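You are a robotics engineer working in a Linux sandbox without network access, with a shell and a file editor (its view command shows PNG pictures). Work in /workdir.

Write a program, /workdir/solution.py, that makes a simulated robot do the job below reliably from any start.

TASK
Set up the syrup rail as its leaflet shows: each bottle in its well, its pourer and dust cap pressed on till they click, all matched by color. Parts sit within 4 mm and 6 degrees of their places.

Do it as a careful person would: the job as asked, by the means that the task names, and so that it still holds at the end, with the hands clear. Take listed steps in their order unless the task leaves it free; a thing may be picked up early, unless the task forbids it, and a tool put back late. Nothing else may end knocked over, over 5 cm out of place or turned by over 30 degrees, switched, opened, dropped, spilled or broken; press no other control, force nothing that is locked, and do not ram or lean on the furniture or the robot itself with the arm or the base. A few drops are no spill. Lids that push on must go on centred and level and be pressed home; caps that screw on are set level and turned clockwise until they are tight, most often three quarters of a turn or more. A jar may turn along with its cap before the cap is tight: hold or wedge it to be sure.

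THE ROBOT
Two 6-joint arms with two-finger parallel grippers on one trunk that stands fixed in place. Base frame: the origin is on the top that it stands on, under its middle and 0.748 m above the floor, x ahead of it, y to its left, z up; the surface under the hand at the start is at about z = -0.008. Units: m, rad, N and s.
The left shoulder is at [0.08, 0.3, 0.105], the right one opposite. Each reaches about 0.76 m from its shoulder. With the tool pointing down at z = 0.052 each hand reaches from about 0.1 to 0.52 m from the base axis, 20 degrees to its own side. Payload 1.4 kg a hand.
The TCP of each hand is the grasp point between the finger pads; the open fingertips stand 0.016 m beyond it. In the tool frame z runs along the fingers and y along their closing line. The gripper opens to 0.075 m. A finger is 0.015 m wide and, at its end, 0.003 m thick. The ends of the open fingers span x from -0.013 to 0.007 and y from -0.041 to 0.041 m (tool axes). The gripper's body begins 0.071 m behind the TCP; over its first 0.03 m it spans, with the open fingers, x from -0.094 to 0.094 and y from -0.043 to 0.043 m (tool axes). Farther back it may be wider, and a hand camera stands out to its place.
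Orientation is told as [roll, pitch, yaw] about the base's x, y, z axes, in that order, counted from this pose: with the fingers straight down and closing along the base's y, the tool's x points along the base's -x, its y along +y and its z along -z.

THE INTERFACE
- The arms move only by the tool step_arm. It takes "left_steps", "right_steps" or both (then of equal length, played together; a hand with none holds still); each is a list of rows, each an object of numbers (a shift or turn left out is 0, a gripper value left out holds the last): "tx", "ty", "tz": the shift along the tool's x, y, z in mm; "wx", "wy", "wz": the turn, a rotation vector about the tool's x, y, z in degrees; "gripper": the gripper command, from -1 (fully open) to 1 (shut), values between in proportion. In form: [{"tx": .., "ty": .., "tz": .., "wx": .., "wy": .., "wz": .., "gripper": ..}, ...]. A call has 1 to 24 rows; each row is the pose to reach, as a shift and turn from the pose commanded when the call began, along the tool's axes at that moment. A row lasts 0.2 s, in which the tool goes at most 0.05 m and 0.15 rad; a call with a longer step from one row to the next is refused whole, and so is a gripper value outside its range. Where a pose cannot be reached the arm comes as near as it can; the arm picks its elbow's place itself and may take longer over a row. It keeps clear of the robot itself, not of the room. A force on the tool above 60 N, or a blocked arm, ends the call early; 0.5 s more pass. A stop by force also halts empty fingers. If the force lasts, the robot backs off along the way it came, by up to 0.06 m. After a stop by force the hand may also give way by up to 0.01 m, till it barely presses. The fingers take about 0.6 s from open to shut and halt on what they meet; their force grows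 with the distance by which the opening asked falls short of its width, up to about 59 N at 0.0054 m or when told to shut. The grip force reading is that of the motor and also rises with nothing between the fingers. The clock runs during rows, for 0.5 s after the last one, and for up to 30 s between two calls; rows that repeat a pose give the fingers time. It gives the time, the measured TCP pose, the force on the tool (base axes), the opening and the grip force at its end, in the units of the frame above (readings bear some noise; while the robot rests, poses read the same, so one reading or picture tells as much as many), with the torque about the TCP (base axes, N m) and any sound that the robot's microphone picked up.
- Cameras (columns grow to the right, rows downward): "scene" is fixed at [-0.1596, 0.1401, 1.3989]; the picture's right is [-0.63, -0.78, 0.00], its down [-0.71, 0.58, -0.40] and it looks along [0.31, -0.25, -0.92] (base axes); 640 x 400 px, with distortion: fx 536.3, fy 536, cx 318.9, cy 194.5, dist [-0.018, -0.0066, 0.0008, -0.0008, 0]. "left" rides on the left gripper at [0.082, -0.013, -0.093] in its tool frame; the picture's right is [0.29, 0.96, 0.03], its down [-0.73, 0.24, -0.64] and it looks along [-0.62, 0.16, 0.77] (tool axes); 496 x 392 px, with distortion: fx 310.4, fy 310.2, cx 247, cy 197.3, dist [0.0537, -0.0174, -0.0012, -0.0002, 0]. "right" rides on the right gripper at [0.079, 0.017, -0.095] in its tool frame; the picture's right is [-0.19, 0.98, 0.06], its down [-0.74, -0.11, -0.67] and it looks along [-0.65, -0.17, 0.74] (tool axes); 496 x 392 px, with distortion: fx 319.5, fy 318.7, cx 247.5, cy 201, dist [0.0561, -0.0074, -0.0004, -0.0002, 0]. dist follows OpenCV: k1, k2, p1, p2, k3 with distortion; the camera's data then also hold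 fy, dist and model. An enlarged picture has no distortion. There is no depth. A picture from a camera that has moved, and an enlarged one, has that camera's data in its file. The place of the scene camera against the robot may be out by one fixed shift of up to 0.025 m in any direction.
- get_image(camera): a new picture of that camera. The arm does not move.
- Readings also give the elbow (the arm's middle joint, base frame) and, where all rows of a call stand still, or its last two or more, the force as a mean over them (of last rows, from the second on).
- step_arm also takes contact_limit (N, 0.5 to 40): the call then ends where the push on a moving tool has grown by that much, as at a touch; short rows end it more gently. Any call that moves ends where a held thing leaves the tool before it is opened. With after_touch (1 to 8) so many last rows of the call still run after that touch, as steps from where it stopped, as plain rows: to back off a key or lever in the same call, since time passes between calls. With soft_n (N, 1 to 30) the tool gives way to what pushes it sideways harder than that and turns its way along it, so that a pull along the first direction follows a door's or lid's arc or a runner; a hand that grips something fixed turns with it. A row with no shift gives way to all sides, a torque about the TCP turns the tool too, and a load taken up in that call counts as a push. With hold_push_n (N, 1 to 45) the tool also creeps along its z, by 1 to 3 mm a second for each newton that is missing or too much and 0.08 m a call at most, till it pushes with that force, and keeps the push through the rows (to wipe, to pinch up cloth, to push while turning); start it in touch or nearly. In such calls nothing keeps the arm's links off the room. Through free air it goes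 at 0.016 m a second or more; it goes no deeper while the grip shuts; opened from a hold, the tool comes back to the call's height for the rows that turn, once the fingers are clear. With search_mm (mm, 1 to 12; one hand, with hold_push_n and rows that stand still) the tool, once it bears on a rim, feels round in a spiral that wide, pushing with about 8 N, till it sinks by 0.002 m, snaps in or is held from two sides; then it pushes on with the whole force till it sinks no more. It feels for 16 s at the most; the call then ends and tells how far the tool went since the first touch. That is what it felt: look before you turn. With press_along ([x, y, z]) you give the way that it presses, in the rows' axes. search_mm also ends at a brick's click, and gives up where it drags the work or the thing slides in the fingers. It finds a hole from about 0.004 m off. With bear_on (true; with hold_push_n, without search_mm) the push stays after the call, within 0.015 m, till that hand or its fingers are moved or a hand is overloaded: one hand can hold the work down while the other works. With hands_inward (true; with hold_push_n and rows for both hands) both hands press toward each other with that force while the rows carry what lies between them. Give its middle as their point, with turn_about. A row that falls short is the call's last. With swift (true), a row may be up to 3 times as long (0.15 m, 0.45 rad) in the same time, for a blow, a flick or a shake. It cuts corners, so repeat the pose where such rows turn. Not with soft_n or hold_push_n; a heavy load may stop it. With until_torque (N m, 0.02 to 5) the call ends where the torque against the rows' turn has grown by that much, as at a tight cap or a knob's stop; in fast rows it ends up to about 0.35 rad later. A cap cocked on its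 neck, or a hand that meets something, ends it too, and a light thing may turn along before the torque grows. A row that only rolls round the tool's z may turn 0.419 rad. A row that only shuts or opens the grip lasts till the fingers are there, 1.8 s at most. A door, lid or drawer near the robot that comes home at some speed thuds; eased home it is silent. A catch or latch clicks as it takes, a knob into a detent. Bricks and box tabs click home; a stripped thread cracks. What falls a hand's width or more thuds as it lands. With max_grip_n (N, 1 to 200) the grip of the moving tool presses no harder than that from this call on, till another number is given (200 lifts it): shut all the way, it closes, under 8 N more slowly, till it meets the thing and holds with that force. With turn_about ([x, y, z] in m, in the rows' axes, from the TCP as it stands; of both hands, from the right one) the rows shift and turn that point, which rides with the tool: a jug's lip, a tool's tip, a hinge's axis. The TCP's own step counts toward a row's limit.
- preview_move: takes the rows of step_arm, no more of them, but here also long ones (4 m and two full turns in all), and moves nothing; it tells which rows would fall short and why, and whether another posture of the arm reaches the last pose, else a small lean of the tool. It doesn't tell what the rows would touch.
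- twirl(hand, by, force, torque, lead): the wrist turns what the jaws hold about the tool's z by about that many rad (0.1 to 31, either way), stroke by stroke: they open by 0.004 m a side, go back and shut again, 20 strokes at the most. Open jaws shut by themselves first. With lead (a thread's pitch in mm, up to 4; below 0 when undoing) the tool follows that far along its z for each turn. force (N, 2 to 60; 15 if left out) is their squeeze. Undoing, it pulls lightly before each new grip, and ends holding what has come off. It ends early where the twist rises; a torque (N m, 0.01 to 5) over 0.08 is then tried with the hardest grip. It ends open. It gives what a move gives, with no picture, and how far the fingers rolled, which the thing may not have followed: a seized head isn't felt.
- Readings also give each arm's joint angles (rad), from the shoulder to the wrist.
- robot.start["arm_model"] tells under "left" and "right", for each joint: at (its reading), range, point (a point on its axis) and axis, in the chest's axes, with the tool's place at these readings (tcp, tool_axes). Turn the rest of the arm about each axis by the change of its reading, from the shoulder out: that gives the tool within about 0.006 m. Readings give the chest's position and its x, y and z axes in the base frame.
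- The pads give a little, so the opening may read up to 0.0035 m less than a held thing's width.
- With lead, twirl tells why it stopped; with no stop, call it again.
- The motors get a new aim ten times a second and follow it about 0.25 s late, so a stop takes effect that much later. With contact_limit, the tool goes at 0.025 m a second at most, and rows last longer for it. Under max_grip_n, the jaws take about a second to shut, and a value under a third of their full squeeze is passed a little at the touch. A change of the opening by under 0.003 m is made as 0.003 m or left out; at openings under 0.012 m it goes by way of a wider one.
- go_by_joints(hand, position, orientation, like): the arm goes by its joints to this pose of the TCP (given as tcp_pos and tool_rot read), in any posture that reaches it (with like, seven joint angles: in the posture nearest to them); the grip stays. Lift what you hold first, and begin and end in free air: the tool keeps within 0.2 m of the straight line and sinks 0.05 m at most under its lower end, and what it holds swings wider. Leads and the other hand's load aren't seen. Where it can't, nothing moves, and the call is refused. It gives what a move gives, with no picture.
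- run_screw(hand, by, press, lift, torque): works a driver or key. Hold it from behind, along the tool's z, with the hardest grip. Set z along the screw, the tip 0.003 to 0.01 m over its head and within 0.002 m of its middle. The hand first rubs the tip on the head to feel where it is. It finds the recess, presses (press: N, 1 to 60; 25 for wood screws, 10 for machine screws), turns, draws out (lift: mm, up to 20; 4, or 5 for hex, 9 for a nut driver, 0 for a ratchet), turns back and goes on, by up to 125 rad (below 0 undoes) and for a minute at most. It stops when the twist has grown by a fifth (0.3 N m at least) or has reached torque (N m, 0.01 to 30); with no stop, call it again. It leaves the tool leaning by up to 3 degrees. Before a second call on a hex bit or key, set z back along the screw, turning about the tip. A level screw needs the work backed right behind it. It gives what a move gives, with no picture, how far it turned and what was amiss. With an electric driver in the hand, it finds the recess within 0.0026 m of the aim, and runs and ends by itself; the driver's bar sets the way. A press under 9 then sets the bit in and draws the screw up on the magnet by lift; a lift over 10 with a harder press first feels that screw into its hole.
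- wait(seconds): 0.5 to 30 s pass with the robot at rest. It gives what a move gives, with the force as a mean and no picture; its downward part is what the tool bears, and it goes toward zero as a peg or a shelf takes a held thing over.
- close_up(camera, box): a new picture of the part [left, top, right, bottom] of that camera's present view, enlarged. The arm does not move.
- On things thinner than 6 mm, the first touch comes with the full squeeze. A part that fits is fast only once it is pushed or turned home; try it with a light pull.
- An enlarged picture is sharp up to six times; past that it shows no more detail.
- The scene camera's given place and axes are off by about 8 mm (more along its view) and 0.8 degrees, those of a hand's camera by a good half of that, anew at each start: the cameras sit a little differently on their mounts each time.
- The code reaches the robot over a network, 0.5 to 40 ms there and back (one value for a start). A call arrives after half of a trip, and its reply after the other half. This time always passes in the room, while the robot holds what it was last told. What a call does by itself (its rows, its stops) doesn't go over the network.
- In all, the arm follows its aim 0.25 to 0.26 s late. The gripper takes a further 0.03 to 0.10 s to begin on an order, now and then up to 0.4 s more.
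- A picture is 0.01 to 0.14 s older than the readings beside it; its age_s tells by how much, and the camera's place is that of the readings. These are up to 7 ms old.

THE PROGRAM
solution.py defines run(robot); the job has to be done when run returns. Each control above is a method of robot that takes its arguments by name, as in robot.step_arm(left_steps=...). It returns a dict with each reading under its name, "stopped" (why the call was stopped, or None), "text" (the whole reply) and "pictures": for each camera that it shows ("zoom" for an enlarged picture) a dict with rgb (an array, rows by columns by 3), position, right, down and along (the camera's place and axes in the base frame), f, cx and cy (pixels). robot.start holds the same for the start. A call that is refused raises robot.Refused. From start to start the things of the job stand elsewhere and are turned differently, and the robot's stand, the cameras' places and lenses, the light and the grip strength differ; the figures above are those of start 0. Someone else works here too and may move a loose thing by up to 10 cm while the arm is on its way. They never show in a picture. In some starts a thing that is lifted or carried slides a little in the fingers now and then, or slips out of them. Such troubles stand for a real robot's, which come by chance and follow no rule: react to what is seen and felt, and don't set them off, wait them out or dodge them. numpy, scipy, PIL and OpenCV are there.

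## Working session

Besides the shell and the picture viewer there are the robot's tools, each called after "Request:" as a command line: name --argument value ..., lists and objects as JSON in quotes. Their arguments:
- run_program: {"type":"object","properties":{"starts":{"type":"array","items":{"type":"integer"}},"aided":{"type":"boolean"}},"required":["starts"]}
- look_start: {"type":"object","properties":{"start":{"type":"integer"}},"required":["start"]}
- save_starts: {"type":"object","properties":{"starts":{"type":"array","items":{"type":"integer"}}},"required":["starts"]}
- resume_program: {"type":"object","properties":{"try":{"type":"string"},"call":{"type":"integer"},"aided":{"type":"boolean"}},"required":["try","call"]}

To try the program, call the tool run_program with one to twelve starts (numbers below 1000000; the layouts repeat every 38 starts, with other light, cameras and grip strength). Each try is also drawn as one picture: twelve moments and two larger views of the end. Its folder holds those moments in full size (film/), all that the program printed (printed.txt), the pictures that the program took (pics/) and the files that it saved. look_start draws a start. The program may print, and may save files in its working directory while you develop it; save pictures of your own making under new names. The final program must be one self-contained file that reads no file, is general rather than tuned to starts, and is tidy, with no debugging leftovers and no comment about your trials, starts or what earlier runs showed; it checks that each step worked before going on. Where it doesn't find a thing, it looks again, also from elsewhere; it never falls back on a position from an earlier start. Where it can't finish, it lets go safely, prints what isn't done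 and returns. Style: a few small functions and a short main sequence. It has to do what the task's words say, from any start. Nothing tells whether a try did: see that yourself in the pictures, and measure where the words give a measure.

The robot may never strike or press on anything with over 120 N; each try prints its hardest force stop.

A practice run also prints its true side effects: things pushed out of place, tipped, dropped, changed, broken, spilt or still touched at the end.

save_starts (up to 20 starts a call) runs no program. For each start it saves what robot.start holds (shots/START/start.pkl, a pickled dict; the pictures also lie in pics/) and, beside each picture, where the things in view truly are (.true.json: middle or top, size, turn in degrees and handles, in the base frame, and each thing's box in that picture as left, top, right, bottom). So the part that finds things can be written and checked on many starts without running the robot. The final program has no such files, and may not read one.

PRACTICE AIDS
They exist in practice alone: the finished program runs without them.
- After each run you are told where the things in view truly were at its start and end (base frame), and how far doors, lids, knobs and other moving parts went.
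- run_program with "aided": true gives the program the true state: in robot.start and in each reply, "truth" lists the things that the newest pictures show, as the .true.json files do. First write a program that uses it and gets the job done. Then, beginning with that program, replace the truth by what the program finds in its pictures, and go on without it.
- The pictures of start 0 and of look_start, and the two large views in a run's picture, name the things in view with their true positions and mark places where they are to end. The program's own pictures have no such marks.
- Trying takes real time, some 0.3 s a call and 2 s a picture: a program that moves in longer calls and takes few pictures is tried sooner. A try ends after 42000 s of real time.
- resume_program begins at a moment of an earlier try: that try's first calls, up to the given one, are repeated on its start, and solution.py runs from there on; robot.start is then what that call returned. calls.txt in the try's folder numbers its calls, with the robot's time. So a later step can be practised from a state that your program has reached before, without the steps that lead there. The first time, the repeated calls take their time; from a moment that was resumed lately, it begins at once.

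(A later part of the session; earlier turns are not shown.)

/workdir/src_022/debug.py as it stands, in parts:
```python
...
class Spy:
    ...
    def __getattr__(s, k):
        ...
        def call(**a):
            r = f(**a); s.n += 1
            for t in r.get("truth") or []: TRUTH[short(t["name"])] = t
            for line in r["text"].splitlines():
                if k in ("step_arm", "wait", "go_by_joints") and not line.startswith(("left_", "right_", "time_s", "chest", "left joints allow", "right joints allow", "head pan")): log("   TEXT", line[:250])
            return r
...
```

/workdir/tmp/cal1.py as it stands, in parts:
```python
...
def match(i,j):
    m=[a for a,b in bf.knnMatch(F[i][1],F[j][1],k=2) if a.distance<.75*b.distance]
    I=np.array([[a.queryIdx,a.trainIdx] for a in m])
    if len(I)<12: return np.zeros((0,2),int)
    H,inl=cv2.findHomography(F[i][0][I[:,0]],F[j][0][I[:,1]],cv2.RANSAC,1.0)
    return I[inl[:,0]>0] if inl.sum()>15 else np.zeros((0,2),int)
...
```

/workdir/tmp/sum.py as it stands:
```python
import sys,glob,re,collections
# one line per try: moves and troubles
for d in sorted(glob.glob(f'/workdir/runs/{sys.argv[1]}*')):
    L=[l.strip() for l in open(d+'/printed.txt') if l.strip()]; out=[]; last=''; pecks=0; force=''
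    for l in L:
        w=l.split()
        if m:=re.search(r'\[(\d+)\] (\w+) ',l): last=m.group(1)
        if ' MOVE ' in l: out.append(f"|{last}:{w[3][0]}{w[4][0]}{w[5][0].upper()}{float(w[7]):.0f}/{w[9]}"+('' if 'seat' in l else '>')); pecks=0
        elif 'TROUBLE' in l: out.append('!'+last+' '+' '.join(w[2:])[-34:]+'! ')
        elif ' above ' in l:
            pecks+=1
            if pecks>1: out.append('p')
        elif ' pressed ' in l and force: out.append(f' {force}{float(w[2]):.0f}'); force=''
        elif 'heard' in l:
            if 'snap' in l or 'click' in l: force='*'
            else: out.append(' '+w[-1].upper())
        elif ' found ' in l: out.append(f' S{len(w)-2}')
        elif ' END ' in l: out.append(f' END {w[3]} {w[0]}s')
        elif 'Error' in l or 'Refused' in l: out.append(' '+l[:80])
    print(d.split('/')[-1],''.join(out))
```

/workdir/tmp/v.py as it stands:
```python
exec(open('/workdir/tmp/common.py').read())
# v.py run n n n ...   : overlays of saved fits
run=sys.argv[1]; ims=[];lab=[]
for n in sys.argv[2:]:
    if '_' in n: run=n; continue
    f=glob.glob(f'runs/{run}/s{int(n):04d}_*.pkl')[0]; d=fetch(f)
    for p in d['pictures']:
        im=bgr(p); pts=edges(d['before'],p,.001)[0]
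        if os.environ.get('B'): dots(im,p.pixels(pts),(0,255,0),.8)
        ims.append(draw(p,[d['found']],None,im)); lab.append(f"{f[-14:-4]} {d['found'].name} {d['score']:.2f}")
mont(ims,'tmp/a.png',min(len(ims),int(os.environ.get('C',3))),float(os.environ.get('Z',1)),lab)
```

Request:
run_program --starts '[2,4,7,11,13,19,20,30]' --aided true

```text
start 2: the program ran to its end; ended at 1508 s after 1168 calls; force stops 0; side effects: none; picture: runs/026_start2/film.png
truly, at the start (base frame, m): syrup rail middle [0.301, 0.08, 0.022], turned -68.0 degrees; mint bottle middle [0.37, 0.301, 0.067], turned -156.0 degrees; grenadine bottle middle [0.177, 0.413, 0.075], turned 61.0 degrees; honey bottle middle [0.323, 0.399, 0.075], turned 127.0 degrees; curacao bottle middle [0.195, 0.338, 0.075], turned 78.0 degrees; green pourer middle [0.343, -0.294, 0.021], turned 2.0 degrees; green dust cap middle [0.279, -0.209, 0.014], turned -21.0 degrees; red pourer middle [0.384, -0.2, 0.041], turned -131.0 degrees; red dust cap middle [0.261, -0.395, 0.01], turned -29.0 degrees; yellow pourer middle [0.483, -0.293, 0.013], turned -147.0 degrees; yellow dust cap middle [0.296, -0.153, 0.014], turned -163.0 degrees; blue pourer middle [0.365, -0.165, 0.042], turned 52.0 degrees; blue dust cap middle [0.245, -0.267, 0.014], turned -79.0 degrees; pourer board middle [0.324, -0.257, 0.013], turned -84.0 degrees; syrup bottle board middle [0.259, 0.369, 0.007], turned -110.0 degrees; syrup rail leaflet middle [0.565, 0.109, 0.13], turned -85.0 degrees
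truly, at the end (base frame, m): syrup rail middle [0.301, 0.08, 0.022], turned -68.0 degrees; mint bottle middle [0.262, 0.176, 0.079], turned 151.0 degrees; grenadine bottle middle [0.289, 0.114, 0.079], turned -98.0 degrees; honey bottle middle [0.315, 0.047, 0.079], turned 88.0 degrees; curacao bottle middle [0.341, -0.017, 0.079], turned -17.0 degrees; green pourer middle [0.262, 0.176, 0.161], turned -133.0 degrees; green dust cap middle [0.262, 0.176, 0.185], turned -94.0 degrees; red pourer middle [0.289, 0.114, 0.161], turned -121.0 degrees; red dust cap middle [0.289, 0.114, 0.185], turned 163.0 degrees; yellow pourer middle [0.315, 0.047, 0.161], turned -28.0 degrees; yellow dust cap middle [0.315, 0.047, 0.185], turned -128.0 degrees; blue pourer middle [0.341, -0.017, 0.161], turned 79.0 degrees; blue dust cap middle [0.341, -0.017, 0.185], turned -174.0 degrees; syrup bottle board middle [0.259, 0.369, 0.007], turned -110.0 degrees; folded green t-shirt middle [0.177, -0.624, 0.027]; pourer board middle [0.324, -0.257, 0.013], turned -84.0 degrees

start 4: the program ran to its end; ended at 1978 s after 1406 calls; force stops 0; side effects: none; picture: runs/026_start4/film.png
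truly, at the start (base frame, m): syrup rail middle [0.34, -0.112, 0.022], turned -95.0 degrees; mint bottle middle [0.277, 0.164, 0.077], turned 3.0 degrees; grenadine bottle middle [0.411, 0.228, 0.077], turned 137.0 degrees; honey bottle middle [0.376, 0.129, 0.077], turned 1.0 degrees; curacao bottle middle [0.312, 0.263, 0.077], turned 28.0 degrees; green pourer middle [0.413, -0.484, 0.021], turned -107.0 degrees; green dust cap middle [0.245, -0.368, 0.014], turned -34.0 degrees; red pourer middle [0.41, -0.352, 0.021], turned -154.0 degrees; red dust cap middle [0.231, -0.555, 0.014], turned -68.0 degrees; yellow pourer middle [0.366, -0.616, 0.016], turned -113.0 degrees; yellow dust cap middle [0.307, -0.324, 0.014], turned -126.0 degrees; blue pourer middle [0.351, -0.43, 0.021], turned -10.0 degrees; blue dust cap middle [0.173, -0.412, 0.006], turned -18.0 degrees; syrup bottle board middle [0.344, 0.196, 0.006], turned -109.0 degrees; pourer board middle [0.317, -0.443, 0.013], turned -100.0 degrees; syrup rail leaflet middle [0.583, -0.118, 0.13], turned -91.0 degrees
truly, at the end (base frame, m): syrup rail middle [0.34, -0.112, 0.022], turned -95.0 degrees; mint bottle middle [0.35, -0.003, 0.082], turned -62.0 degrees; grenadine bottle middle [0.344, -0.076, 0.082], turned 106.0 degrees; honey bottle middle [0.337, -0.148, 0.082], turned 23.0 degrees; curacao bottle middle [0.331, -0.224, 0.082], turned 6.0 degrees; green pourer middle [0.35, -0.003, 0.168], turned -174.0 degrees; green dust cap middle [0.35, -0.003, 0.193], turned -150.0 degrees; red pourer middle [0.344, -0.076, 0.168], turned 163.0 degrees; red dust cap middle [0.344, -0.076, 0.193], turned -178.0 degrees; yellow pourer middle [0.337, -0.148, 0.168], turned 42.0 degrees; yellow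 dust cap middle [0.337, -0.148, 0.193], turned 166.0 degrees; blue pourer middle [0.331, -0.224, 0.168], turned -159.0 degrees; blue dust cap middle [0.331, -0.224, 0.193], turned -88.0 degrees; pourer board middle [0.317, -0.443, 0.013], turned -100.0 degrees; syrup bottle board middle [0.341, 0.192, 0.006], turned -110.0 degrees; folded green t-shirt middle [0.103, -0.74, 0.026]

start 7: the program ran to its end; ended at 1472 s after 1053 calls; force stops 0; side effects: none; picture: runs/026_start7/film.png
truly, at the start (base frame, m): syrup rail middle [0.302, -0.06, 0.018], turned 20.0 degrees; mint bottle middle [0.448, 0.122, 0.071], turned -93.0 degrees; grenadine bottle middle [0.348, 0.294, 0.071], turned -166.0 degrees; honey bottle middle [0.199, 0.129, 0.018], turned -90.0 degrees; curacao bottle middle [0.606, 0.171, 0.019], turned 79.0 degrees; green pourer middle [0.303, -0.475, 0.037], turned 6.0 degrees; green dust cap middle [0.175, -0.395, 0.003], turned 166.0 degrees; red pourer middle [0.505, -0.471, 0.01], turned -44.0 degrees; red dust cap middle [0.162, -0.441, 0.003], turned 146.0 degrees; yellow pourer middle [0.236, -0.53, 0.018], turned 107.0 degrees; yellow dust cap middle [0.215, -0.273, 0.003], turned 134.0 degrees; blue pourer middle [0.35, -0.411, 0.038], turned -169.0 degrees; blue dust cap middle [0.211, -0.411, 0.02], turned 141.0 degrees; syrup bottle board middle [0.409, 0.181, 0.003], turned -102.0 degrees; pourer board middle [0.292, -0.419, 0.009], turned -112.0 degrees; folded green t-shirt middle [0.021, -0.7, 0.024]
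truly, at the end (base frame, m): syrup rail middle [0.302, -0.06, 0.018], turned 20.0 degrees; mint bottle middle [0.202, -0.098, 0.075], turned -178.0 degrees; grenadine bottle middle [0.269, -0.073, 0.075], turned 27.0 degrees; honey bottle middle [0.335, -0.049, 0.075], turned -104.0 degrees; curacao bottle middle [0.401, -0.025, 0.075], turned 106.0 degrees; green pourer middle [0.202, -0.098, 0.158], turned 74.0 degrees; green dust cap middle [0.175, -0.395, 0.003], turned 166.0 degrees; red pourer middle [0.269, -0.073, 0.158], turned 22.0 degrees; red dust cap middle [0.162, -0.441, 0.003], turned 146.0 degrees; yellow pourer middle [0.335, -0.049, 0.158], turned -91.0 degrees; yellow dust cap middle [0.215, -0.273, 0.003], turned 134.0 degrees; blue pourer middle [0.401, -0.025, 0.158], turned -166.0 degrees; blue dust cap middle [0.211, -0.411, 0.02], turned 141.0 degrees; pourer board middle [0.292, -0.419, 0.01], turned -112.0 degrees; syrup bottle board middle [0.409, 0.181, 0.003], turned -102.0 degrees

start 11: the program ran to its end; ended at 1652 s after 1226 calls; force stops 0; side effects: none; picture: runs/026_start11/film.png
truly, at the start (base frame, m): syrup rail middle [0.299, -0.208, 0.02], turned -65.0 degrees; mint bottle middle [0.407, 0.02, 0.075], turned -178.0 degrees; grenadine bottle middle [0.277, 0.174, 0.075], turned 136.0 degrees; curacao bottle middle [0.464, 0.167, 0.075], turned -174.0 degrees; green pourer middle [0.346, -0.542, 0.019], turned -125.0 degrees; green dust cap middle [0.231, -0.464, 0.012], turned 108.0 degrees; red pourer middle [0.373, -0.443, 0.019], turned -148.0 degrees; red dust cap middle [0.194, -0.571, 0.012], turned -133.0 degrees; yellow pourer middle [0.351, -0.655, 0.019], turned -84.0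 degrees; yellow dust cap middle [0.231, -0.428, 0.012], turned 38.0 degrees; blue pourer middle [0.287, -0.485, 0.019], turned -106.0 degrees; blue dust cap middle [0.197, -0.529, 0.012], turned 123.0 degrees; pourer board middle [0.283, -0.523, 0.011], turned -102.0 degrees; syrup bottle board middle [0.358, 0.074, 0.005], turned -93.0 degrees; folded green t-shirt middle [0.063, -0.807, 0.006]; folded green t-shirt middle [0.057, -0.813, 0.025]
truly, at the end (base frame, m): syrup rail middle [0.299, -0.208, 0.02], turned -65.0 degrees; mint bottle middle [0.254, -0.109, 0.079], turned 169.0 degrees; grenadine bottle middle [0.285, -0.176, 0.079], turned 150.0 degrees; honey bottle middle [0.315, -0.241, 0.079], turned -30.0 degrees; curacao bottle middle [0.346, -0.306, 0.079], turned -151.0 degrees; green pourer middle [0.254, -0.109, 0.163], turned -134.0 degrees; green dust cap middle [0.254, -0.109, 0.188], turned -165.0 degrees; red pourer middle [0.285, -0.176, 0.163], turned 150.0 degrees; red dust cap middle [0.285, -0.176, 0.188], turned -176.0 degrees; yellow pourer middle [0.315, -0.241, 0.163], turned -152.0 degrees; yellow dust cap middle [0.315, -0.241, 0.188], turned 180.0 degrees; blue pourer middle [0.346, -0.306, 0.163], turned -123.0 degrees; blue dust cap middle [0.346, -0.306, 0.188], turned -137.0 degrees; pourer board middle [0.285, -0.523, 0.011], turned -102.0 degrees; syrup rail leaflet middle [0.562, -0.204, 0.126], turned -96.0 degrees; syrup bottle board middle [0.358, 0.074, 0.005], turned -93.0 degrees

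start 13: the program ran to its end; ended at 1856 s after 1405 calls; force stops 0; side effects: none; picture: runs/026_start13/film.png
truly, at the start (base frame, m): syrup rail middle [0.365, -0.002, 0.017], turned -179.0 degrees; mint bottle middle [0.421, 0.207, 0.068], turned 5.0 degrees; grenadine bottle middle [0.184, 0.374, 0.016], turned -145.0 degrees; honey bottle middle [0.33, 0.174, 0.068], turned 177.0 degrees; curacao bottle middle [0.388, 0.298, 0.068], turned -104.0 degrees; green pourer middle [0.462, -0.347, 0.016], turned -147.0 degrees; green dust cap middle [0.41, -0.315, 0.01], turned -26.0 degrees; red pourer middle [0.523, -0.241, 0.016], turned -104.0 degrees; red dust cap middle [0.38, -0.463, 0.002], turned -6.0 degrees; yellow dust cap middle [0.374, -0.313, 0.01], turned 33.0 degrees; blue pourer middle [0.651, -0.29, 0.009], turned 0.0 degrees; blue dust cap middle [0.439, -0.414, 0.01], turned 3.0 degrees; syrup bottle board middle [0.359, 0.236, 0.003], turned -70.0 degrees; pourer board middle [0.464, -0.361, 0.009], turned -72.0 degrees; syrup rail leaflet middle [0.617, 0.039, 0.123], turned -80.0 degrees; folded green t-shirt middle [0.321, -0.687, 0.004]
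truly, at the end (base frame, m): syrup rail middle [0.365, -0.002, 0.017], turned -179.0 degrees; mint bottle middle [0.465, 0.0, 0.072], turned 27.0 degrees; grenadine bottle middle [0.399, -0.002, 0.072], turned 98.0 degrees; honey bottle middle [0.33, -0.001, 0.072], turned -175.0 degrees; curacao bottle middle [0.263, -0.002, 0.072], turned -102.0 degrees; green pourer middle [0.465, 0.0, 0.152], turned -117.0 degrees; green dust cap middle [0.465, 0.0, 0.174], turned -144.0 degrees; red pourer middle [0.399, -0.002, 0.152], turned -106.0 degrees; red dust cap middle [0.399, -0.002, 0.174], turned -76.0 degrees; yellow pourer middle [0.33, -0.001, 0.152], turned 168.0 degrees; yellow dust cap middle [0.33, -0.001, 0.174], turned -147.0 degrees; blue pourer middle [0.263, -0.002, 0.152], turned -99.0 degrees; blue dust cap middle [0.263, -0.002, 0.174], turned 128.0 degrees; syrup bottle board middle [0.359, 0.236, 0.003], turned -70.0 degrees; pourer board middle [0.464, -0.36, 0.009], turned -72.0 degrees; folded green t-shirt middle [0.314, -0.692, 0.023]

start 19: the program ran to its end; ended at 1758 s after 1290 calls; force stops 0; side effects: none; picture: runs/026_start19/film.png
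truly, at the start (base frame, m): syrup rail middle [0.319, 0.16, 0.016], turned -80.0 degrees; mint bottle middle [0.208, 0.376, 0.069], turned -104.0 degrees; grenadine bottle middle [0.152, 0.618, 0.017], turned -163.0 degrees; honey bottle middle [0.334, 0.477, 0.069], turned -20.0 degrees; curacao bottle middle [0.306, 0.399, 0.069], turned -179.0 degrees; green pourer middle [0.442, -0.184, 0.015], turned -147.0 degrees; green dust cap middle [0.223, -0.183, 0.0], turned 38.0 degrees; red pourer middle [0.421, -0.07, 0.015], turned -134.0 degrees; red dust cap middle [0.245, -0.242, 0.004], turned 180.0 degrees; yellow pourer middle [0.343, -0.347, 0.01], turned 38.0 degrees; yellow dust cap middle [0.329, -0.118, 0.008], turned -164.0 degrees; blue pourer middle [0.388, -0.114, 0.035], turned 100.0 degrees; blue dust cap middle [0.28, -0.176, 0.008], turned 166.0 degrees; pourer board middle [0.353, -0.165, 0.007], turned -88.0 degrees; syrup rail leaflet middle [0.544, 0.167, 0.118], turned -75.0 degrees; syrup bottle board middle [0.245, 0.437, 0.001], turned -77.0 degrees
truly, at the end (base frame, m): syrup rail middle [0.319, 0.16, 0.016], turned -80.0 degrees; mint bottle middle [0.301, 0.266, 0.073], turned -160.0 degrees; grenadine bottle middle [0.313, 0.196, 0.073], turned 175.0 degrees; honey bottle middle [0.326, 0.126, 0.073], turned -88.0 degrees; curacao bottle middle [0.339, 0.056, 0.073], turned 140.0 degrees; green pourer middle [0.301, 0.266, 0.157], turned 145.0 degrees; green dust cap middle [0.301, 0.266, 0.181], turned 2.0 degrees; red pourer middle [0.313, 0.196, 0.157], turned -151.0 degrees; red dust cap middle [0.313, 0.196, 0.181], turned -164.0 degrees; yellow pourer middle [0.326, 0.126, 0.157], turned -160.0 degrees; yellow dust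 cap middle [0.326, 0.126, 0.181], turned -160.0 degrees; blue pourer middle [0.339, 0.056, 0.157], turned 68.0 degrees; blue dust cap middle [0.339, 0.056, 0.181], turned -123.0 degrees; syrup bottle board middle [0.245, 0.437, 0.001], turned -77.0 degrees; folded green t-shirt middle [0.232, -0.568, 0.021]; folded green t-shirt middle [0.234, -0.56, 0.002]

start 20: the program ran to its end; ended at 1921 s after 1356 calls; force stops 0; side effects: none; picture: runs/026_start20/film.png
truly, at the start (base frame, m): syrup rail middle [0.308, -0.145, 0.014], turned 99.0 degrees; mint bottle middle [0.35, 0.148, 0.07], turned -124.0 degrees; grenadine bottle middle [0.276, 0.19, 0.07], turned 130.0 degrees; honey bottle middle [0.123, 0.097, 0.014], turned 93.0 degrees; curacao bottle middle [0.403, 0.249, 0.07], turned 34.0 degrees; green pourer middle [0.423, -0.489, 0.013], turned -125.0 degrees; green dust cap middle [0.27, -0.424, 0.006], turned -85.0 degrees; red pourer middle [0.42, -0.386, 0.035], turned -117.0 degrees; red dust cap middle [0.239, -0.519, 0.006], turned -79.0 degrees; yellow pourer middle [0.388, -0.6, 0.013], turned 112.0 degrees; yellow dust cap middle [0.283, -0.335, 0.006], turned -53.0 degrees; blue pourer middle [0.453, -0.392, 0.013], turned -134.0 degrees; blue dust cap middle [0.298, -0.47, 0.006], turned 127.0 degrees; syrup bottle board middle [0.333, 0.141, -0.001], turned -86.0 degrees; pourer board middle [0.352, -0.468, 0.005], turned -100.0 degrees; folded green t-shirt middle [0.182, -0.775, 0.019]
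truly, at the end (base frame, m): syrup rail middle [0.308, -0.145, 0.014], turned 99.0 degrees; mint bottle middle [0.326, -0.254, 0.074], turned 105.0 degrees; grenadine bottle middle [0.314, -0.181, 0.074], turned 79.0 degrees; honey bottle middle [0.301, -0.109, 0.074], turned -108.0 degrees; curacao bottle middle [0.29, -0.035, 0.074], turned -26.0 degrees; green pourer middle [0.326, -0.254, 0.161], turned 179.0 degrees; green dust cap middle [0.326, -0.254, 0.187], turned 177.0 degrees; red pourer middle [0.314, -0.181, 0.161], turned -126.0 degrees; red dust cap middle [0.314, -0.181, 0.187], turned 144.0 degrees; yellow pourer middle [0.301, -0.109, 0.161], turned -157.0 degrees; yellow dust cap middle [0.406, -0.209, -0.002], turned 122.0 degrees; blue pourer middle [0.29, -0.035, 0.161], turned 161.0 degrees; blue dust cap middle [0.29, -0.035, 0.187], turned -139.0 degrees; pourer board middle [0.351, -0.468, 0.005], turned -100.0 degrees; syrup bottle board middle [0.333, 0.141, -0.001], turned -86.0 degrees; folded green t-shirt middle [0.182, -0.775, 0.019]

start 30: the program ran to its end; ended at 1664 s after 1263 calls; force stops 0; side effects: none; picture: runs/026_start30/film.png
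truly, at the start (base frame, m): syrup rail middle [0.338, -0.1, 0.016], turned -92.0 degrees; mint bottle middle [0.461, 0.058, 0.063], turned -97.0 degrees; grenadine bottle middle [0.503, 0.215, 0.072], turned 53.0 degrees; honey bottle middle [0.191, 0.185, 0.015], turned 84.0 degrees; curacao bottle middle [0.349, 0.25, 0.072], turned 14.0 degrees; green pourer middle [0.312, -0.407, 0.015], turned 64.0 degrees; red pourer middle [0.376, -0.306, 0.015], turned -120.0 degrees; red dust cap middle [0.187, -0.468, 0.008], turned -138.0 degrees; yellow pourer middle [0.363, -0.53, 0.007], turned 9.0 degrees; yellow dust cap middle [0.191, -0.291, 0.008], turned -91.0 degrees; blue pourer middle [0.395, -0.411, 0.007], turned 52.0 degrees; blue dust cap middle [0.197, -0.432, 0.008], turned -40.0 degrees; syrup bottle board middle [0.4, 0.195, 0.0], turned -92.0 degrees; pourer board middle [0.276, -0.402, 0.007], turned -101.0 degrees; syrup rail leaflet middle [0.59, -0.149, 0.119], turned -98.0 degrees
truly, at the end (base frame, m): syrup rail middle [0.338, -0.1, 0.016], turned -92.0 degrees; mint bottle middle [0.342, 0.011, 0.076], turned -97.0 degrees; grenadine bottle middle [0.339, -0.063, 0.076], turned -18.0 degrees; honey bottle middle [0.338, -0.136, 0.076], turned -63.0 degrees; curacao bottle middle [0.336, -0.21, 0.076], turned -81.0 degrees; green pourer middle [0.342, 0.011, 0.163], turned -175.0 degrees; green dust cap middle [0.342, 0.011, 0.188], turned -144.0 degrees; red pourer middle [0.339, -0.063, 0.163], turned -154.0 degrees; red dust cap middle [-0.083, -0.224, 0.0], turned 122.0 degrees; yellow pourer middle [0.338, -0.136, 0.163], turned 172.0 degrees; yellow dust cap middle [0.338, -0.136, 0.188], turned 166.0 degrees; blue pourer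 middle [0.336, -0.21, 0.163], turned -125.0 degrees; blue dust cap middle [0.336, -0.21, 0.188], turned -114.0 degrees; pourer board middle [0.275, -0.401, 0.007], turned -102.0 degrees; syrup bottle board middle [0.4, 0.195, 0.0], turned -92.0 degrees; folded green t-shirt middle [0.022, -0.693, 0.02]
```

```bash
cd /workdir; cp -r src src_026; python tmp/sum.py 026; grep -h "Not finished" runs/026*/printed.txt
```

```text
026_start11  S12|204:gbR0/50|263:rbR1/30|321:ybR0/50|379:bbR0/50|434:gpR4/95>|469:gpR1/65 *9|529:rpR3/-80>|568:rpR1/55 *21|629:ypR3/100>|664:ypR3/75 *13|725:bpR3/75 *17|786:gcR6/50!797 the fingers missed the green cap! |815:rcR5/90>|851:rcR2/60 *32|921:ycR8/-80>|958:ycR2/65|1013:ycR1/30 *37|1054:bcR4/65|1106:bcR1/25 *42|1146:gcR6/45!1156 the fingers missed the green cap! |1172:gcR6/55 *33 END 12 1652s
026_start13  S12|190:gbL0/35|247:rbL2/65|302:ybL0/35|357:bbL0/35|415:gpR2/80 *22|473:rpR5/100>|509:rpR3/85|562:rpR1/25 *37|603:ypR1/40 *29!662 he blue pourer is not where it was!  S5!738 he blue pourer is not where it was!  S5|822:bpR6/105>|860:bpR0/55|913:bpR1/25 *42|953:gcR6/90>|986:gcR2/65|1039:gcL4/-50!1048 anded pose is now the measured one! |1075:rcR9/75!1108 anded pose is now the measured one! |1139:ycR4/75!1169 anded pose is now the measured one! |1207:bcR5/90|1261:bcR1/25 *42|1294:gcL3/30!1303 the fingers missed the green cap! |1310:rcL1/25 *42|1343:ycL1/25 *42|1375:gcL3/30 *38 END 12 1856s
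026_start19  S12|188:gbL1/15|245:rbL2/85>|281:rbL2/60|336:ybL1/15|395:bbL1/15|452:gpR3/90>!466 anded pose is now the measured one!  S8|550:rpR3/-85>|586:rpR3/-90>|621:rpR2/80 *9|680:ypR2/80 *13|739:bpR1/40 *9|801:gpR3/85 *9|862:gcR2/60p|925:gcR8/55!934 anded pose is now the measured one! |961:rcR5/-105>|996:rcR2/60 *21|1063:ycR4/85p *22|1136:bcR4/70ppppp|1236:bcR1/25 *29|1266:gcL1/50 *25 END 12 1758s
026_start2  S11 S12|254:gbL0/45|310:rbL1/15pppppp|428:ybL1/15|485:bbL1/15pp|569:gpR0/60 *13|629:rpR1/45pp *13|710:ypR3/80 *17|773:bpR1/40!781 the fingers missed the blue pourer! |801:bpR1/40 *9|860:gcR4/75 *17|921:rcR8/-115>|958:rcR4/85 *17|1023:ycR5/90 *13|1084:bcR5/-85>|1120:bcR2/55 *13 END 12 1508s
026_start20  S12|201:gbR0/55|254:rbR0/55|310:ybR4/-65>|349:ybR0/-30|407:bbR1/55|465:gpR4/95>|499:gpR1/65 *17|561:rpR1/40 *17|627:ypR4/-80>|663:ypR1/65pp *17|744:bpR3/-90>|779:bpR2/65 *17|839:gcR4/65 *17|901:rcR4/50pp *25|985:ycR16/-110>|1024:ycR4/-90>|1061:ycR2/60 THUD!1075 anded pose is now the measured one!  S2|1162:bcR5/90>|1197:bcR1/55pp *21!1273 the yellow cap cannot be reached! !1283 the yellow cap cannot be reached! !1292 the yellow cap cannot be reached! |1310:ycR26/-60>!1310 the fingers missed the yellow cap! |1337:ycR20/-70>!1337 the fingers missed the yellow cap!  END 11 1921s
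026_start30  S12|189:gbL0/55|247:rbL1/20|307:ybL2/-100>|340:ybL1/-45|400:bbL2/50|455:gpR3/-75>|489:gpR0/45pp *9|569:rpR3/90>|604:rpR1/65 *9|660:ypR3/-75>|695:ypR1/70 *9|752:bpR2/65 *9|809:gcR5/-95>|844:gcR4/-90>|879:gcR2/80 *9|940:rcR3/75ppppp|1039:rcR1/30!1047 the red cap is not under the hand! |1061:ycR7/-105>|1102:ycR2/60 *9|1163:bcR3/75 *9|1211:rcR1/30!1220 the red cap is not under the hand! |1224:rcR1/30!1230 the red cap is not under the hand! |1234:rcR1/30!1240 the red cap is not under the hand! |1244:rcR1/30!1250 the red cap is not under the hand! |1254:rcR1/30!1260 the red cap is not under the hand!  END 11 1664s
026_start4  S12|203:gbR0/55|262:rbR2/60|318:ybR0/55|377:bbR0/55!386 the fingers missed the blue bottle! |403:bbR0/55|460:gpR2/95>|495:gpR1/65 *21|560:rpR4/-80>|595:rpR1/75 *17|655:ypR3/-70>|694:ypR1/70|745:ypR1/25 *29|781:bpR7/-75>|822:bpR2/70 *17|882:gcR3/75pppp *17|989:rcR10/-90>|1027:rcR6/-95>!1035 anded pose is now the measured one!  S2 S3|1191:ycR4/-90>|1226:ycR2/70p *13|1296:bcR2/65 *17|1356:rcL2/65 *17 END 12 1978s
026_start7  S12|280:gbL0/50|339:rbL0/50|395:ybL1/-50!449 the blue bottle cannot be reached! !457 the blue bottle cannot be reached! !466 the blue bottle cannot be reached! |478:bbL11/115>|516:bbL4/90|571:gpR1/40 *42|637:rpR2/70|692:rpR1/-35 *37|730:ypR1/70|784:ypR1/-30!795 anded pose is now the measured one! |825:bpR1/40 *4|882:bpR1/20 *42|913:ypR1/-30!925 anded pose is now the measured one! |944:ypR1/-30!952 anded pose is now the measured one! |971:ypR1/-30!979 anded pose is now the measured one! |999:ypR1/-30!1007 anded pose is now the measured one! |1028:ypR1/-30!1036 anded pose is now the measured one!  END 7 1472s
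Not finished: the yellow cap could not be seated
Not finished: the red cap could not be seated
Not finished: the yellow pourer could not be seated
```

```bash
cd /workdir && for a in 13:1048 13:1108 13:1169 19:466 19:934 20:1075 4:1035 7:795; do s=${a%:*}; n=${a#*:}; echo "== $a"; grep -A14 "\[$n\]" runs/026_start$s/printed.txt | sed '/TROUBLE/q' | grep -v "TEXT stopped\|TROUBLE" | cut -c1-190; done
```

```text
== 13:1048
 1377 [1048] hover green cap 0.34 moved [0.1 0.3 0.5] 0.2° err [-6.5  8.7 -3.3]
 1379 at grip [ 0.596 -0.258 -0.683]
 1381 width 12.8 13.759 25.0
 1383   pressed 9.0 [-1.7, -0.7, 7.3] [-0.058  0.43  -1.878]
 1386   pressed 13.0 [0.3, -0.2, 11.8] [ 0.202  0.165 -1.332]
 1388   pressed 17.0 [1.4, 0.2, 17.2] [ 0.179  0.098 -1.351]
 1390   pressed 21.0 [1.7, 0.2, 20.2] [-0.024  0.048 -1.394]
 1393   pressed 25.0 [0.3, -0.2, 23.7] [-1.373 -0.653  0.62 ]
 1395   pressed 29.0 [-1.5, 0.3, 25.5] [ 0.093 -0.13  -4.428]
 1395    TEXT stops so far: 1
 1397 STOP stopped in row 6 (left hand): the arm was blocked; the commanded pose is now the measured one [0.327 0.678 1.038 1.222 0.733 1.735] [0.334 0.876 1.15  1.331 1.275 1.739]
 1397    TEXT stops so far: 1
 1397   after true(fwd,left,up) [-0.9 -0.4  1.5] tilt 0
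 1397    TEXT stops so far: 1
== 13:1108
 1463 [1108] aim red pourer 0.29 moved [1.4 2.2 0.5] 0.0° err [-4.5 12.6 -4.8]
 1463    TEXT stops so far: 1
 1465    TEXT stops so far: 1
 1466    TEXT stops so far: 1
 1468   above [0 0] [-0.632  0.571  7.034] true(fwd,left,up) [ 0.   0.  29.5] tilt 2
 1468    TEXT stops so far: 1
 1470   down [  1.097   0.506 -15.572] true(fwd,left,up) [0.  0.  5.5] tilt 2
 1470    TEXT stops so far: 1
 1472    TEXT stops so far: 1
 1474   pressed 4.0 [-1.7, -0.7, 3.3] [-0.875  0.905 -0.195]
 1474    TEXT stops so far: 1
 1476   lowered [1.011 3.013 3.92 ] true(fwd,left,up) [0.  0.  1.5] tilt 3
 1476    TEXT stops so far: 1
 1479   pressed 9.0 [-1.9, -1.9, 10.2] [-0.521  1.28   2.098]
 1479    TEXT stops so far: 1
== 13:1169
 1537 [1169] aim yellow pourer 0.38 moved [-0.6  0.1  0.5] 0.0° err [-5.6  7.3 -3.7]
 1537    TEXT stops so far: 2
 1538   above [0 0] [-0.093  0.259  5.531] true(fwd,left,up) [-2.1  0.9 28.5] tilt 2
 1538    TEXT stops so far: 2
 1541   down [ -0.048   0.362 -16.34 ] true(fwd,left,up) [0.1 1.4 5.5] tilt 2
 1541    TEXT stops so far: 2
 1542    TEXT stops so far: 2
 1545   pressed 4.0 [-0.1, 0.0, 3.9] [ 0.302 -0.275  0.047]
 1545    TEXT stops so far: 2
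 1547   lowered [2.069 2.808 2.886] true(fwd,left,up) [0.8 0.6 1.5] tilt 1
 1547    TEXT stops so far: 2
 1549   pressed 9.0 [-0.6, -0.4, 9.9] [ 0.829 -0.486  2.691]
 1549    TEXT stops so far: 2
 1552   pressed 13.0 [0.2, 0.1, 12.1] [-0.023  0.853  1.183]
 1552    TEXT stops so far: 2
== 19:466
  642 [466] held green pourer 0.60 moved [ 0.2 -0.3 -0.7] 0.6° err [-12.8 -10.3   0.9]
  645 STOP stopped in row 5 (right hand): the held thing left the tool; the commanded pose is now the measured one [0.282 0.238 1.424 1.134 1.567 1.34 ] [0.289 0.223 1.438 1.116 1.58  1.359]
== 19:934
 1284 [934] hover green cap 0.57 moved [ 1.2 -0.6 -0.3] 0.4° err [ 1.6 -4.4  1.1]
 1290 at grip [ 3.247 -0.677  0.437]
 1291 width 13.7 14.553 30.2
 1294   pressed 9.0 [-0.5, -3.2, 7.9] [-1.813  0.754  1.385]
 1296   pressed 13.0 [0.5, -0.6, 11.9] [-1.764 -0.337  1.907]
 1299   pressed 17.0 [-0.8, -1.7, 14.6] [-1.773  0.573  5.509]
 1299    TEXT stops so far: 1
 1302 STOP stopped in row 9 (right hand): the arm was blocked; the commanded pose is now the measured one [ 1.16   0.634  0.993  0.456  1.477 -0.026] [ 1.164  0.815  1.107  0.876  1.49  -0.0
 1302    TEXT stops so far: 1
 1302   after true(fwd,left,up) [0.  0.  1.3] tilt 0
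 1302    TEXT stops so far: 1
 1303    TEXT stops so far: 1
== 20:1075
 1512 [1075] held yellow cap 0.69 moved [ 0.1 -0.8 -0.2] 0.4° err [-4.5  4.6 -4.9]
 1512    TEXT heard: thud
 1514 STOP stopped in row 6 (right hand): the held thing left the tool; the commanded pose is now the measured one [ 0.661  0.426  1.16   1.276  2.135 -0.667] [ 0.67   0.398  1.153  1.273  2
== 4:1035
 1469 [1035] hover red cap 0.70 moved [-0.1 -0.3  0.2] 0.3° err [ 7.   1.1 -1.6]
 1471 at grip [-0.009 -0.195  0.386]
 1473 width 14.3 15.154 28.6
 1476 STOP stopped in row 13 (right hand): the held thing left the tool; the commanded pose is now the measured one [1.204 0.558 1.405 1.356 1.534 0.271] [1.207 0.531 1.39  1.363 1.536 0.277
== 7:795
 1104 [795] hover yellow pourer 0.60 moved [-0.5  0.2 -0.9] 0.2° err [-19.   -5.7   4.6]
 1109 at grip [-0.762  1.077 -1.214]
 1110 width 27.2 28.342 55.1
 1113   pressed 9.0 [-1.7, 0.6, 3.9] [-0.802 -1.693 -1.36 ]
 1115   pressed 13.0 [-1.7, 0.3, 9.7] [-1.348 -1.636 -1.825]
 1118   pressed 17.0 [-1.9, -1.1, 12.8] [-1.452 -0.686 -1.974]
 1120   pressed 21.0 [1.2, 0.3, 19.5] [-1.104  0.53   0.907]
 1122   pressed 25.0 [0.2, 0.3, 22.3] [-1.849 -0.627 -0.715]
 1124   pressed 29.0 [0.9, 0.4, 26.0] [-1.263 -1.265 -4.227]
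 1127   pressed 33.0 [0.3, 1.2, 28.4] [-1.302 -1.578 -4.718]
 1129   pressed 37.0 [2.9, 1.4, 31.6] [-2.907  0.074 -5.125]
 1129    TEXT heard: snap
 1129    TEXT stops so far: 1
 1132 STOP stopped in row 9 (right hand): the arm was blocked; the commanded pose is now the measured one [0.456 0.147 1.693 1.119 1.082 1.754] [0.458 0.317 1.845 1.228 1.598 1.76 ]
```

```bash
cd /workdir && sed -i 's/"head pan"))/"head pan", "stops so far"))/' src/debug.py && cat > tmp/seg.sh <<'E'
#!/bin/bash
# seg.sh run from to [grep -v pattern]
awk -v a=$2 -v b=$3 '{ if (match($0,/\[[0-9]+\] /)) n=substr($0,RSTART+1,RLENGTH-3)+0; if (n>=a && n<=b) print }' /workdir/runs/$1/printed.txt | grep -v "stops so far\|TEXT stopped\|^ *$\|${4:-zzzz}" | sed -E 's/([0-9]\.[0-9])[0-9][0-9]/\1/g; s/true\(fwd,left,up\)/T/; s/  +/ /g' | cut -c1-150
E
chmod +x tmp/seg.sh; tmp/seg.sh 026_start30 940 1050 "pressed 3"; echo; tmp/seg.sh 026_start13 1207 1345 "pressed 9\|pressed 1\|pressed 21"
```

```text
 1274 [940] MOVE red cap right cost 3.1 tilt 75 (0.0, 0.05) lying -> seat
 1284 [947] hover red cap 0.52 moved [-0.8 -1.3 -0.3] 0.3° err [17.5 -0.7 -3.7]
 1286 [949] hover red cap 0.53 moved [ 0.5 -0. -0.5] 0.3° err [17.9 -0.7 -4.2]
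 1288 at grip [-0.5 -0.6 0.2]
 1289 width 14.3 15.2 27.1
 1293 [953] held red cap 0.60 moved [-0.4 0.5 2. ] 0.6° err [18.4 -0.1 -2.7]
 1302 [960] rail red pourer 0.40 moved [-3.6 -0.4 1.7] 0.0° err [13.2 1.2 -5.1]
 1309 [966] held red cap 0.20 moved [1.7 0.1 0.7] 0.6° err [17.4 0.2 -4.7]
 1309 [967] aim red pourer 0.36 moved [-1. -0.5 -0.8] 0.0° err [12.2 0.7 -5.8]
 1311 [969] held red cap 0.22 moved [ 0.8 -0.1 0.2] 0.1° err [16.5 1.3 -3.2]
 1311 [970] aim red pourer 0.29 moved [-2. 0.8 0.1] 0.0° err [10.2 1.6 -5.8]
 1316 above [0 0] [0.4 0.0 5.0] T [-6.3 3.7 30.1] tilt 1
 1318 down [3.4 3.3 3.02 ] T [-4.5 3. 27.1] tilt 5
 1323 swayed [4.2 0.1 1.6] T [-4.5 2.9 27.1] tilt 5
 1329 above [-2.5 0. ] [-2.2 -0.2 6.2] T [-8.4 3.3 32.1] tilt 2
 1332 down [0.9 2.2 2.9] T [-9. 1. 27.1] tilt 5
 1336 swayed [ 1.4 -1.1 1.6] T [-9. 0.8 27.1] tilt 5
 1342 above [2.5 0. ] [1.8 1.6 5.6] T [-3.4 3. 30.1] tilt 2
 1345 down [7.1 4.2 3.2] T [-3.5 2.8 28.1] tilt 5
 1349 swayed [7.34 0.8 1.8] T [-3.7 1.8 28.1] tilt 5
 1353 above [0. 2.5] [-0.5 2.1 5.0] T [-6. 4.7 30.1] tilt 2
 1355 down [3.9 4.4 3.2] T [-5.7 2.2 28.1] tilt 5
 1360 swayed [4.9 0.43 1.9] T [-4.7 1.9 28.1] tilt 5
 1363 above [ 0. -2.5] [ 0.8 -2.4 5.3] T [-5.3 -0.7 31.1] tilt 2
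 1366 down [4.9 2.2 2.6] T [-4.3 -1.1 27.1] tilt 5
 1370 swayed [ 4.9 -0.9 -1.8] T [-0.8 1.2 24.1] tilt 4
 1377 above [-5 0] [-5.2 -1.9 3.6] T [-9.9 1.6 29.1] tilt 1
 1379 down [ -4.4 -2.6 -16.5] T [-11.1 0.9 8.1] tilt 1
 1383 pressed 4.0 [0.4, -1.4, 3.5] [ 0.1 -0.9 0.8]
 1385 lowered [-3.9 -2.2 1.8] T [-11.2 0.7 0.1] tilt 3
 1388 pressed 9.0 [-1.0, -1.0, 9.3] [ 0.2 -0.6 3.0]
 1390 pressed 13.0 [-0.9, -0.3, 13.5] [ 0.97 -1.7 1.7]
 1393 pressed 17.0 [-0.2, 0.0, 16.8] [ 1.86 -2.6 3.9]
 1395 pressed 21.0 [0.8, -1.0, 20.0] [ 1.43 -4.1 3.2]
 1397 pressed 24.0 [0.2, -0.9, 24.5] [ 2.6 -5.6 4.6]
 1399 after T [-11.6 -1.3 3.1] tilt 2
 1403 [1039] MOVE red cap right cost 1.0 tilt 30 (0.0, 0.05) up -> seat
 1413 [1047] hover red cap 0.05 moved [-3.7 1. -3.2] 0.8° err [429.5 163.6 179. ]
 1413 TROUBLE the red cap is not under the hand

 1579 [1207] MOVE blue cap right cost 5.0 tilt 90 (0.0, 0.05) lying -> seat
 1588 [1214] hover blue cap 0.41 moved [-1.6 0.3 1.2] 0.6° err [ 1.7 12.6 -2.5]
 1589 [1216] hover blue cap 0.39 moved [-0.2 0.2 -0.2] 0.7° err [ 1.6 12.8 -2.7]
 1594 at grip [ 0.8 -0.2 -0.5]
 1596 width 13.1 13.7 26.0
 1599 [1222] held blue cap 0.43 moved [-0.5 0. -1.6] 0.6° err [ 1.8 13.2 -4.4]
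 1607 [1228] rail blue pourer 0.32 moved [-1.3 1.3 0.9] 0.0° err [-5.7 6.1 -2.8]
 1613 [1234] held blue cap 0.29 moved [-0.1 1.4 0.8] 0.2° err [-4.4 6.8 -1.1]
 1613 [1235] aim blue pourer 0.19 moved [1.8 1.7 0.6] 0.0° err [-3.8 7.8 -2.2]
 1615 [1237] held blue cap 0.22 moved [-0.4 -0.4 -0.3] 0.7° err [-5.5 7.4 -1.1]
 1615 [1238] aim blue pourer 0.22 moved [-1.5 -0.7 0.5] 0.0° err [-5.4 7.1 -1.7]
 1620 above [0 0] [-0.18 0.27 0.6] T [ 0. 0. 23.5] tilt 1
 1622 down [ -0.0 0.5 -16.4] T [-0.2 1. 6.5] tilt 1
 1626 pressed 4.0 [-0.2, -1.4, 3.1] [-0.19 -0.2 -0.1]
 1628 lowered [0.2 1.7 2.2] T [-0.2 1. 1.5] tilt 2
 1640 pressed 23.0 [0.1, 0.5, 21.3] [-0.0 0.6 0.1]
 1642 after T [0.8 1.2 1.5] tilt 1
 1645 [1261] MOVE blue cap right cost 1.1 tilt 25 (0.0, 0.05) up -> seat
 1657 [1270] hover blue cap 0.64 moved [ 0.1 -1.1 3.2] 0.8° err [-6.2 5. -0.1]
 1659 [1272] hover blue cap 0.56 moved [ 0.6 -0.1 -0.1] 0.1° err [-5.6 4.8 -0.2]
 1661 at grip [ 0.3 -0.4 -0.7]
 1663 width 13.1 13.7 25.6
 1675 pressed 25.0 [-0.1, 0.2, 25.1] [-0.1 0.38 -1.3]
 1677 pressed 29.0 [0.8, 0.0, 28.1] [ 0.1 0.2 -0.89 ]
 1679 pressed 33.0 [0.5, 0.5, 33.3] [ 1.06 -0.0 -0.5]
 1682 pressed 37.0 [-1.3, -0.4, 35.3] [ 1.25 -0.3 -0.4]
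 1682 TEXT heard: snap
 1684 pressed 42.0 [-0.2, -1.1, 38.1] [ 0.5 0.2 -0.8]
 1686 after T [0. 0. 0.5] tilt 0
 1695 [1294] MOVE green cap left cost 2.9 tilt 30 (0.0, 0.05) up -> seat
 1705 [1301] hover green cap 0.62 moved [ 1.7 -3. 0.5] 0.6° err [-6.1 8.6 -2.7]
 1707 [1303] hover green cap 0.57 moved [-0.2 -0.4 -0.8] 0.3° err [-6.3 8.2 -3.5]
 1709 at grip [-12.9 2.0 -2.9]
 1709 width 26.9 13.7 0.1
 1713 TROUBLE the fingers missed the green cap
 1713 [1310] MOVE red cap left cost 1.1 tilt 25 (0.0, 0.05) up -> seat
 1725 [1320] hover red cap 0.64 moved [ 1.4 -4. 1.1] 0.4° err [-8.2 6.1 -2.2]
 1727 [1322] hover red cap 0.55 moved [ 1.2 -1.2 1.6] 0.2° err [-7. 4.9 -0.6]
 1732 at grip [ 0.8 1.6 -0.3]
 1734 width 13.1 13.7 26.6
 1746 pressed 25.0 [-0.6, 1.0, 21.6] [-1.27 -2.6 0.08 ]
 1748 pressed 29.0 [0.7, -0.2, 27.3] [-1.28 -3.3 -2.0]
 1750 pressed 33.0 [-0.5, 0.5, 30.6] [-1.7 -4.0 -2.1]
 1753 pressed 37.0 [-0.3, 0.6, 33.9] [-1.8 -4.54 -1.8]
 1753 TEXT heard: snap
 1755 pressed 42.0 [-0.4, 1.1, 36.1] [-2.1 -5.4 -2.8]
 1757 after T [-0.5 0.9 -0.5] tilt 0
 1760 [1343] MOVE yellow cap left cost 1.1 tilt 25 (0.0, 0.05) up -> seat
```

```bash
cd /workdir && cat > tmp/aims.py <<'E'
import sys,glob,re,numpy as np
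for d in sorted(glob.glob(f'/workdir/runs/{sys.argv[1]}*')):
    out=[]
    for l in open(d+'/printed.txt'):
        w=l.split()
        if m:=re.search(r'\[(\d+)\] (\w+) ',l): last=m.group(1)
        if ' MOVE ' in l: tag=f'{w[3][0]}{w[4][0]}/{w[9]}'
        if re.search(r'above \[0 0\]',l) and 'true' in l:
            v=re.search(r'up\) \[(.*?)\]',l).group(1).split(); out.append(f'{last}:{tag}({float(v[0]):.1f},{float(v[1]):.1f})')
    print(d.split('start')[-1],*out)
E
python tmp/aims.py 026; python tmp/v.py 026_start30 953 960 966 967 969 970
```

```text
11 235:gb/50(0.7,-1.1) 294:rb/30(-0.8,0.7) 351:yb/50(-0.4,0.1) 408:bb/50(-2.9,-0.6) 500:gp/65(-3.1,-0.3) 597:rp/55(-2.1,0.8) 695:yp/75(-0.1,1.0) 756:bp/75(1.2,2.8) 885:rc/60(1.2,-1.9) 991:yc/65(-1.0,-0.3) 1084:bc/65(-1.7,1.1) 1205:gc/55(-2.9,1.2)
13 219:gb/35(0.6,0.4) 276:rb/65(-3.4,-0.0) 330:yb/35(-0.2,1.7) 387:bb/35(-5.1,3.2) 444:gp/80(-1.8,1.4) 540:rp/85(0.5,1.3) 632:yp/40(-2.1,0.8) 892:bp/55(-2.0,0.9) 1017:gc/65(-1.0,1.7) 1108:rc/75(0.0,0.0) 1169:yc/75(-2.1,0.9) 1238:bc/90(0.0,0.0)
19 217:gb/15(-3.1,-2.3) 310:rb/60(-2.8,1.0) 367:yb/15(-1.1,-1.8) 424:bb/15(-1.8,-1.7) 651:rp/80(-1.4,-0.1) 709:yp/80(-1.7,1.0) 771:bp/40(-0.2,1.0) 834:gp/85(-2.8,-0.3) 893:gc/60(2.9,1.2) 1031:rc/60(-1.7,1.0) 1095:yc/85(1.7,-1.0) 1166:bc/70(3.8,1.4)
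2 281:gb/45(-0.8,0.0) 344:rb/15(-3.6,-1.9) 457:yb/15(-0.2,-1.2) 514:bb/15(-1.8,-0.2) 599:gp/60(-0.6,0.8) 659:rp/45(-8.7,2.5) 742:yp/80(-0.1,1.4) 832:bp/40(0.8,0.6) 890:gc/75(-1.9,2.3) 991:rc/85(1.7,1.0) 1054:yc/90(0.0,0.0) 1152:bc/55(1.9,-0.7)
20 227:gb/55(-1.2,-0.8) 284:rb/55(-1.8,-0.5) 380:yb/-30(0.0,2.0) 437:bb/55(-1.6,-0.2) 530:gp/65(0.3,-1.0) 596:rp/40(1.5,-1.7) 695:yp/65(-6.0,0.5) 810:bp/65(-4.1,0.8) 869:gc/65(-3.2,0.2) 934:rc/50(-6.3,0.4) 1228:bc/55(-4.3,2.5)
30 220:gb/55(-0.3,-1.5) 277:rb/20(0.4,-1.6) 372:yb/-45(-1.0,-0.8) 429:bb/50(-1.6,-0.5) 521:gp/45(-7.3,2.3) 634:rp/65(-2.9,0.8) 725:yp/70(2.0,-0.2) 781:bp/65(-0.7,2.1) 910:gc/80(0.9,-0.4) 970:rc/75(-6.3,3.7) 1134:yc/60(0.1,-1.0) 1192:bc/75(2.8,1.4)
4 234:gb/55(0.2,-1.1) 293:rb/60(0.5,-1.8) 351:yb/55(-0.5,-1.7) 435:bb/55(0.4,-1.8) 527:gp/65(-1.6,-1.6) 624:rp/75(0.9,-0.3) 723:yp/70(0.3,1.4) 850:bp/70(-1.2,0.8) 916:gc/75(1.3,0.6) 1256:yc/70(4.0,-1.0) 1326:bc/65(-2.8,0.2) 1389:rc/65(0.8,0.6)
7 311:gb/50(-3.1,1.2) 369:rb/50(-1.9,-1.0) 426:yb/-50(-0.6,-0.7) 545:bb/90(-3.2,-0.1) 602:gp/40(-1.9,0.4) 669:rp/70(-1.5,1.6) 761:yp/70(-0.3,1.0) 857:bp/40(-5.3,-0.8)
```

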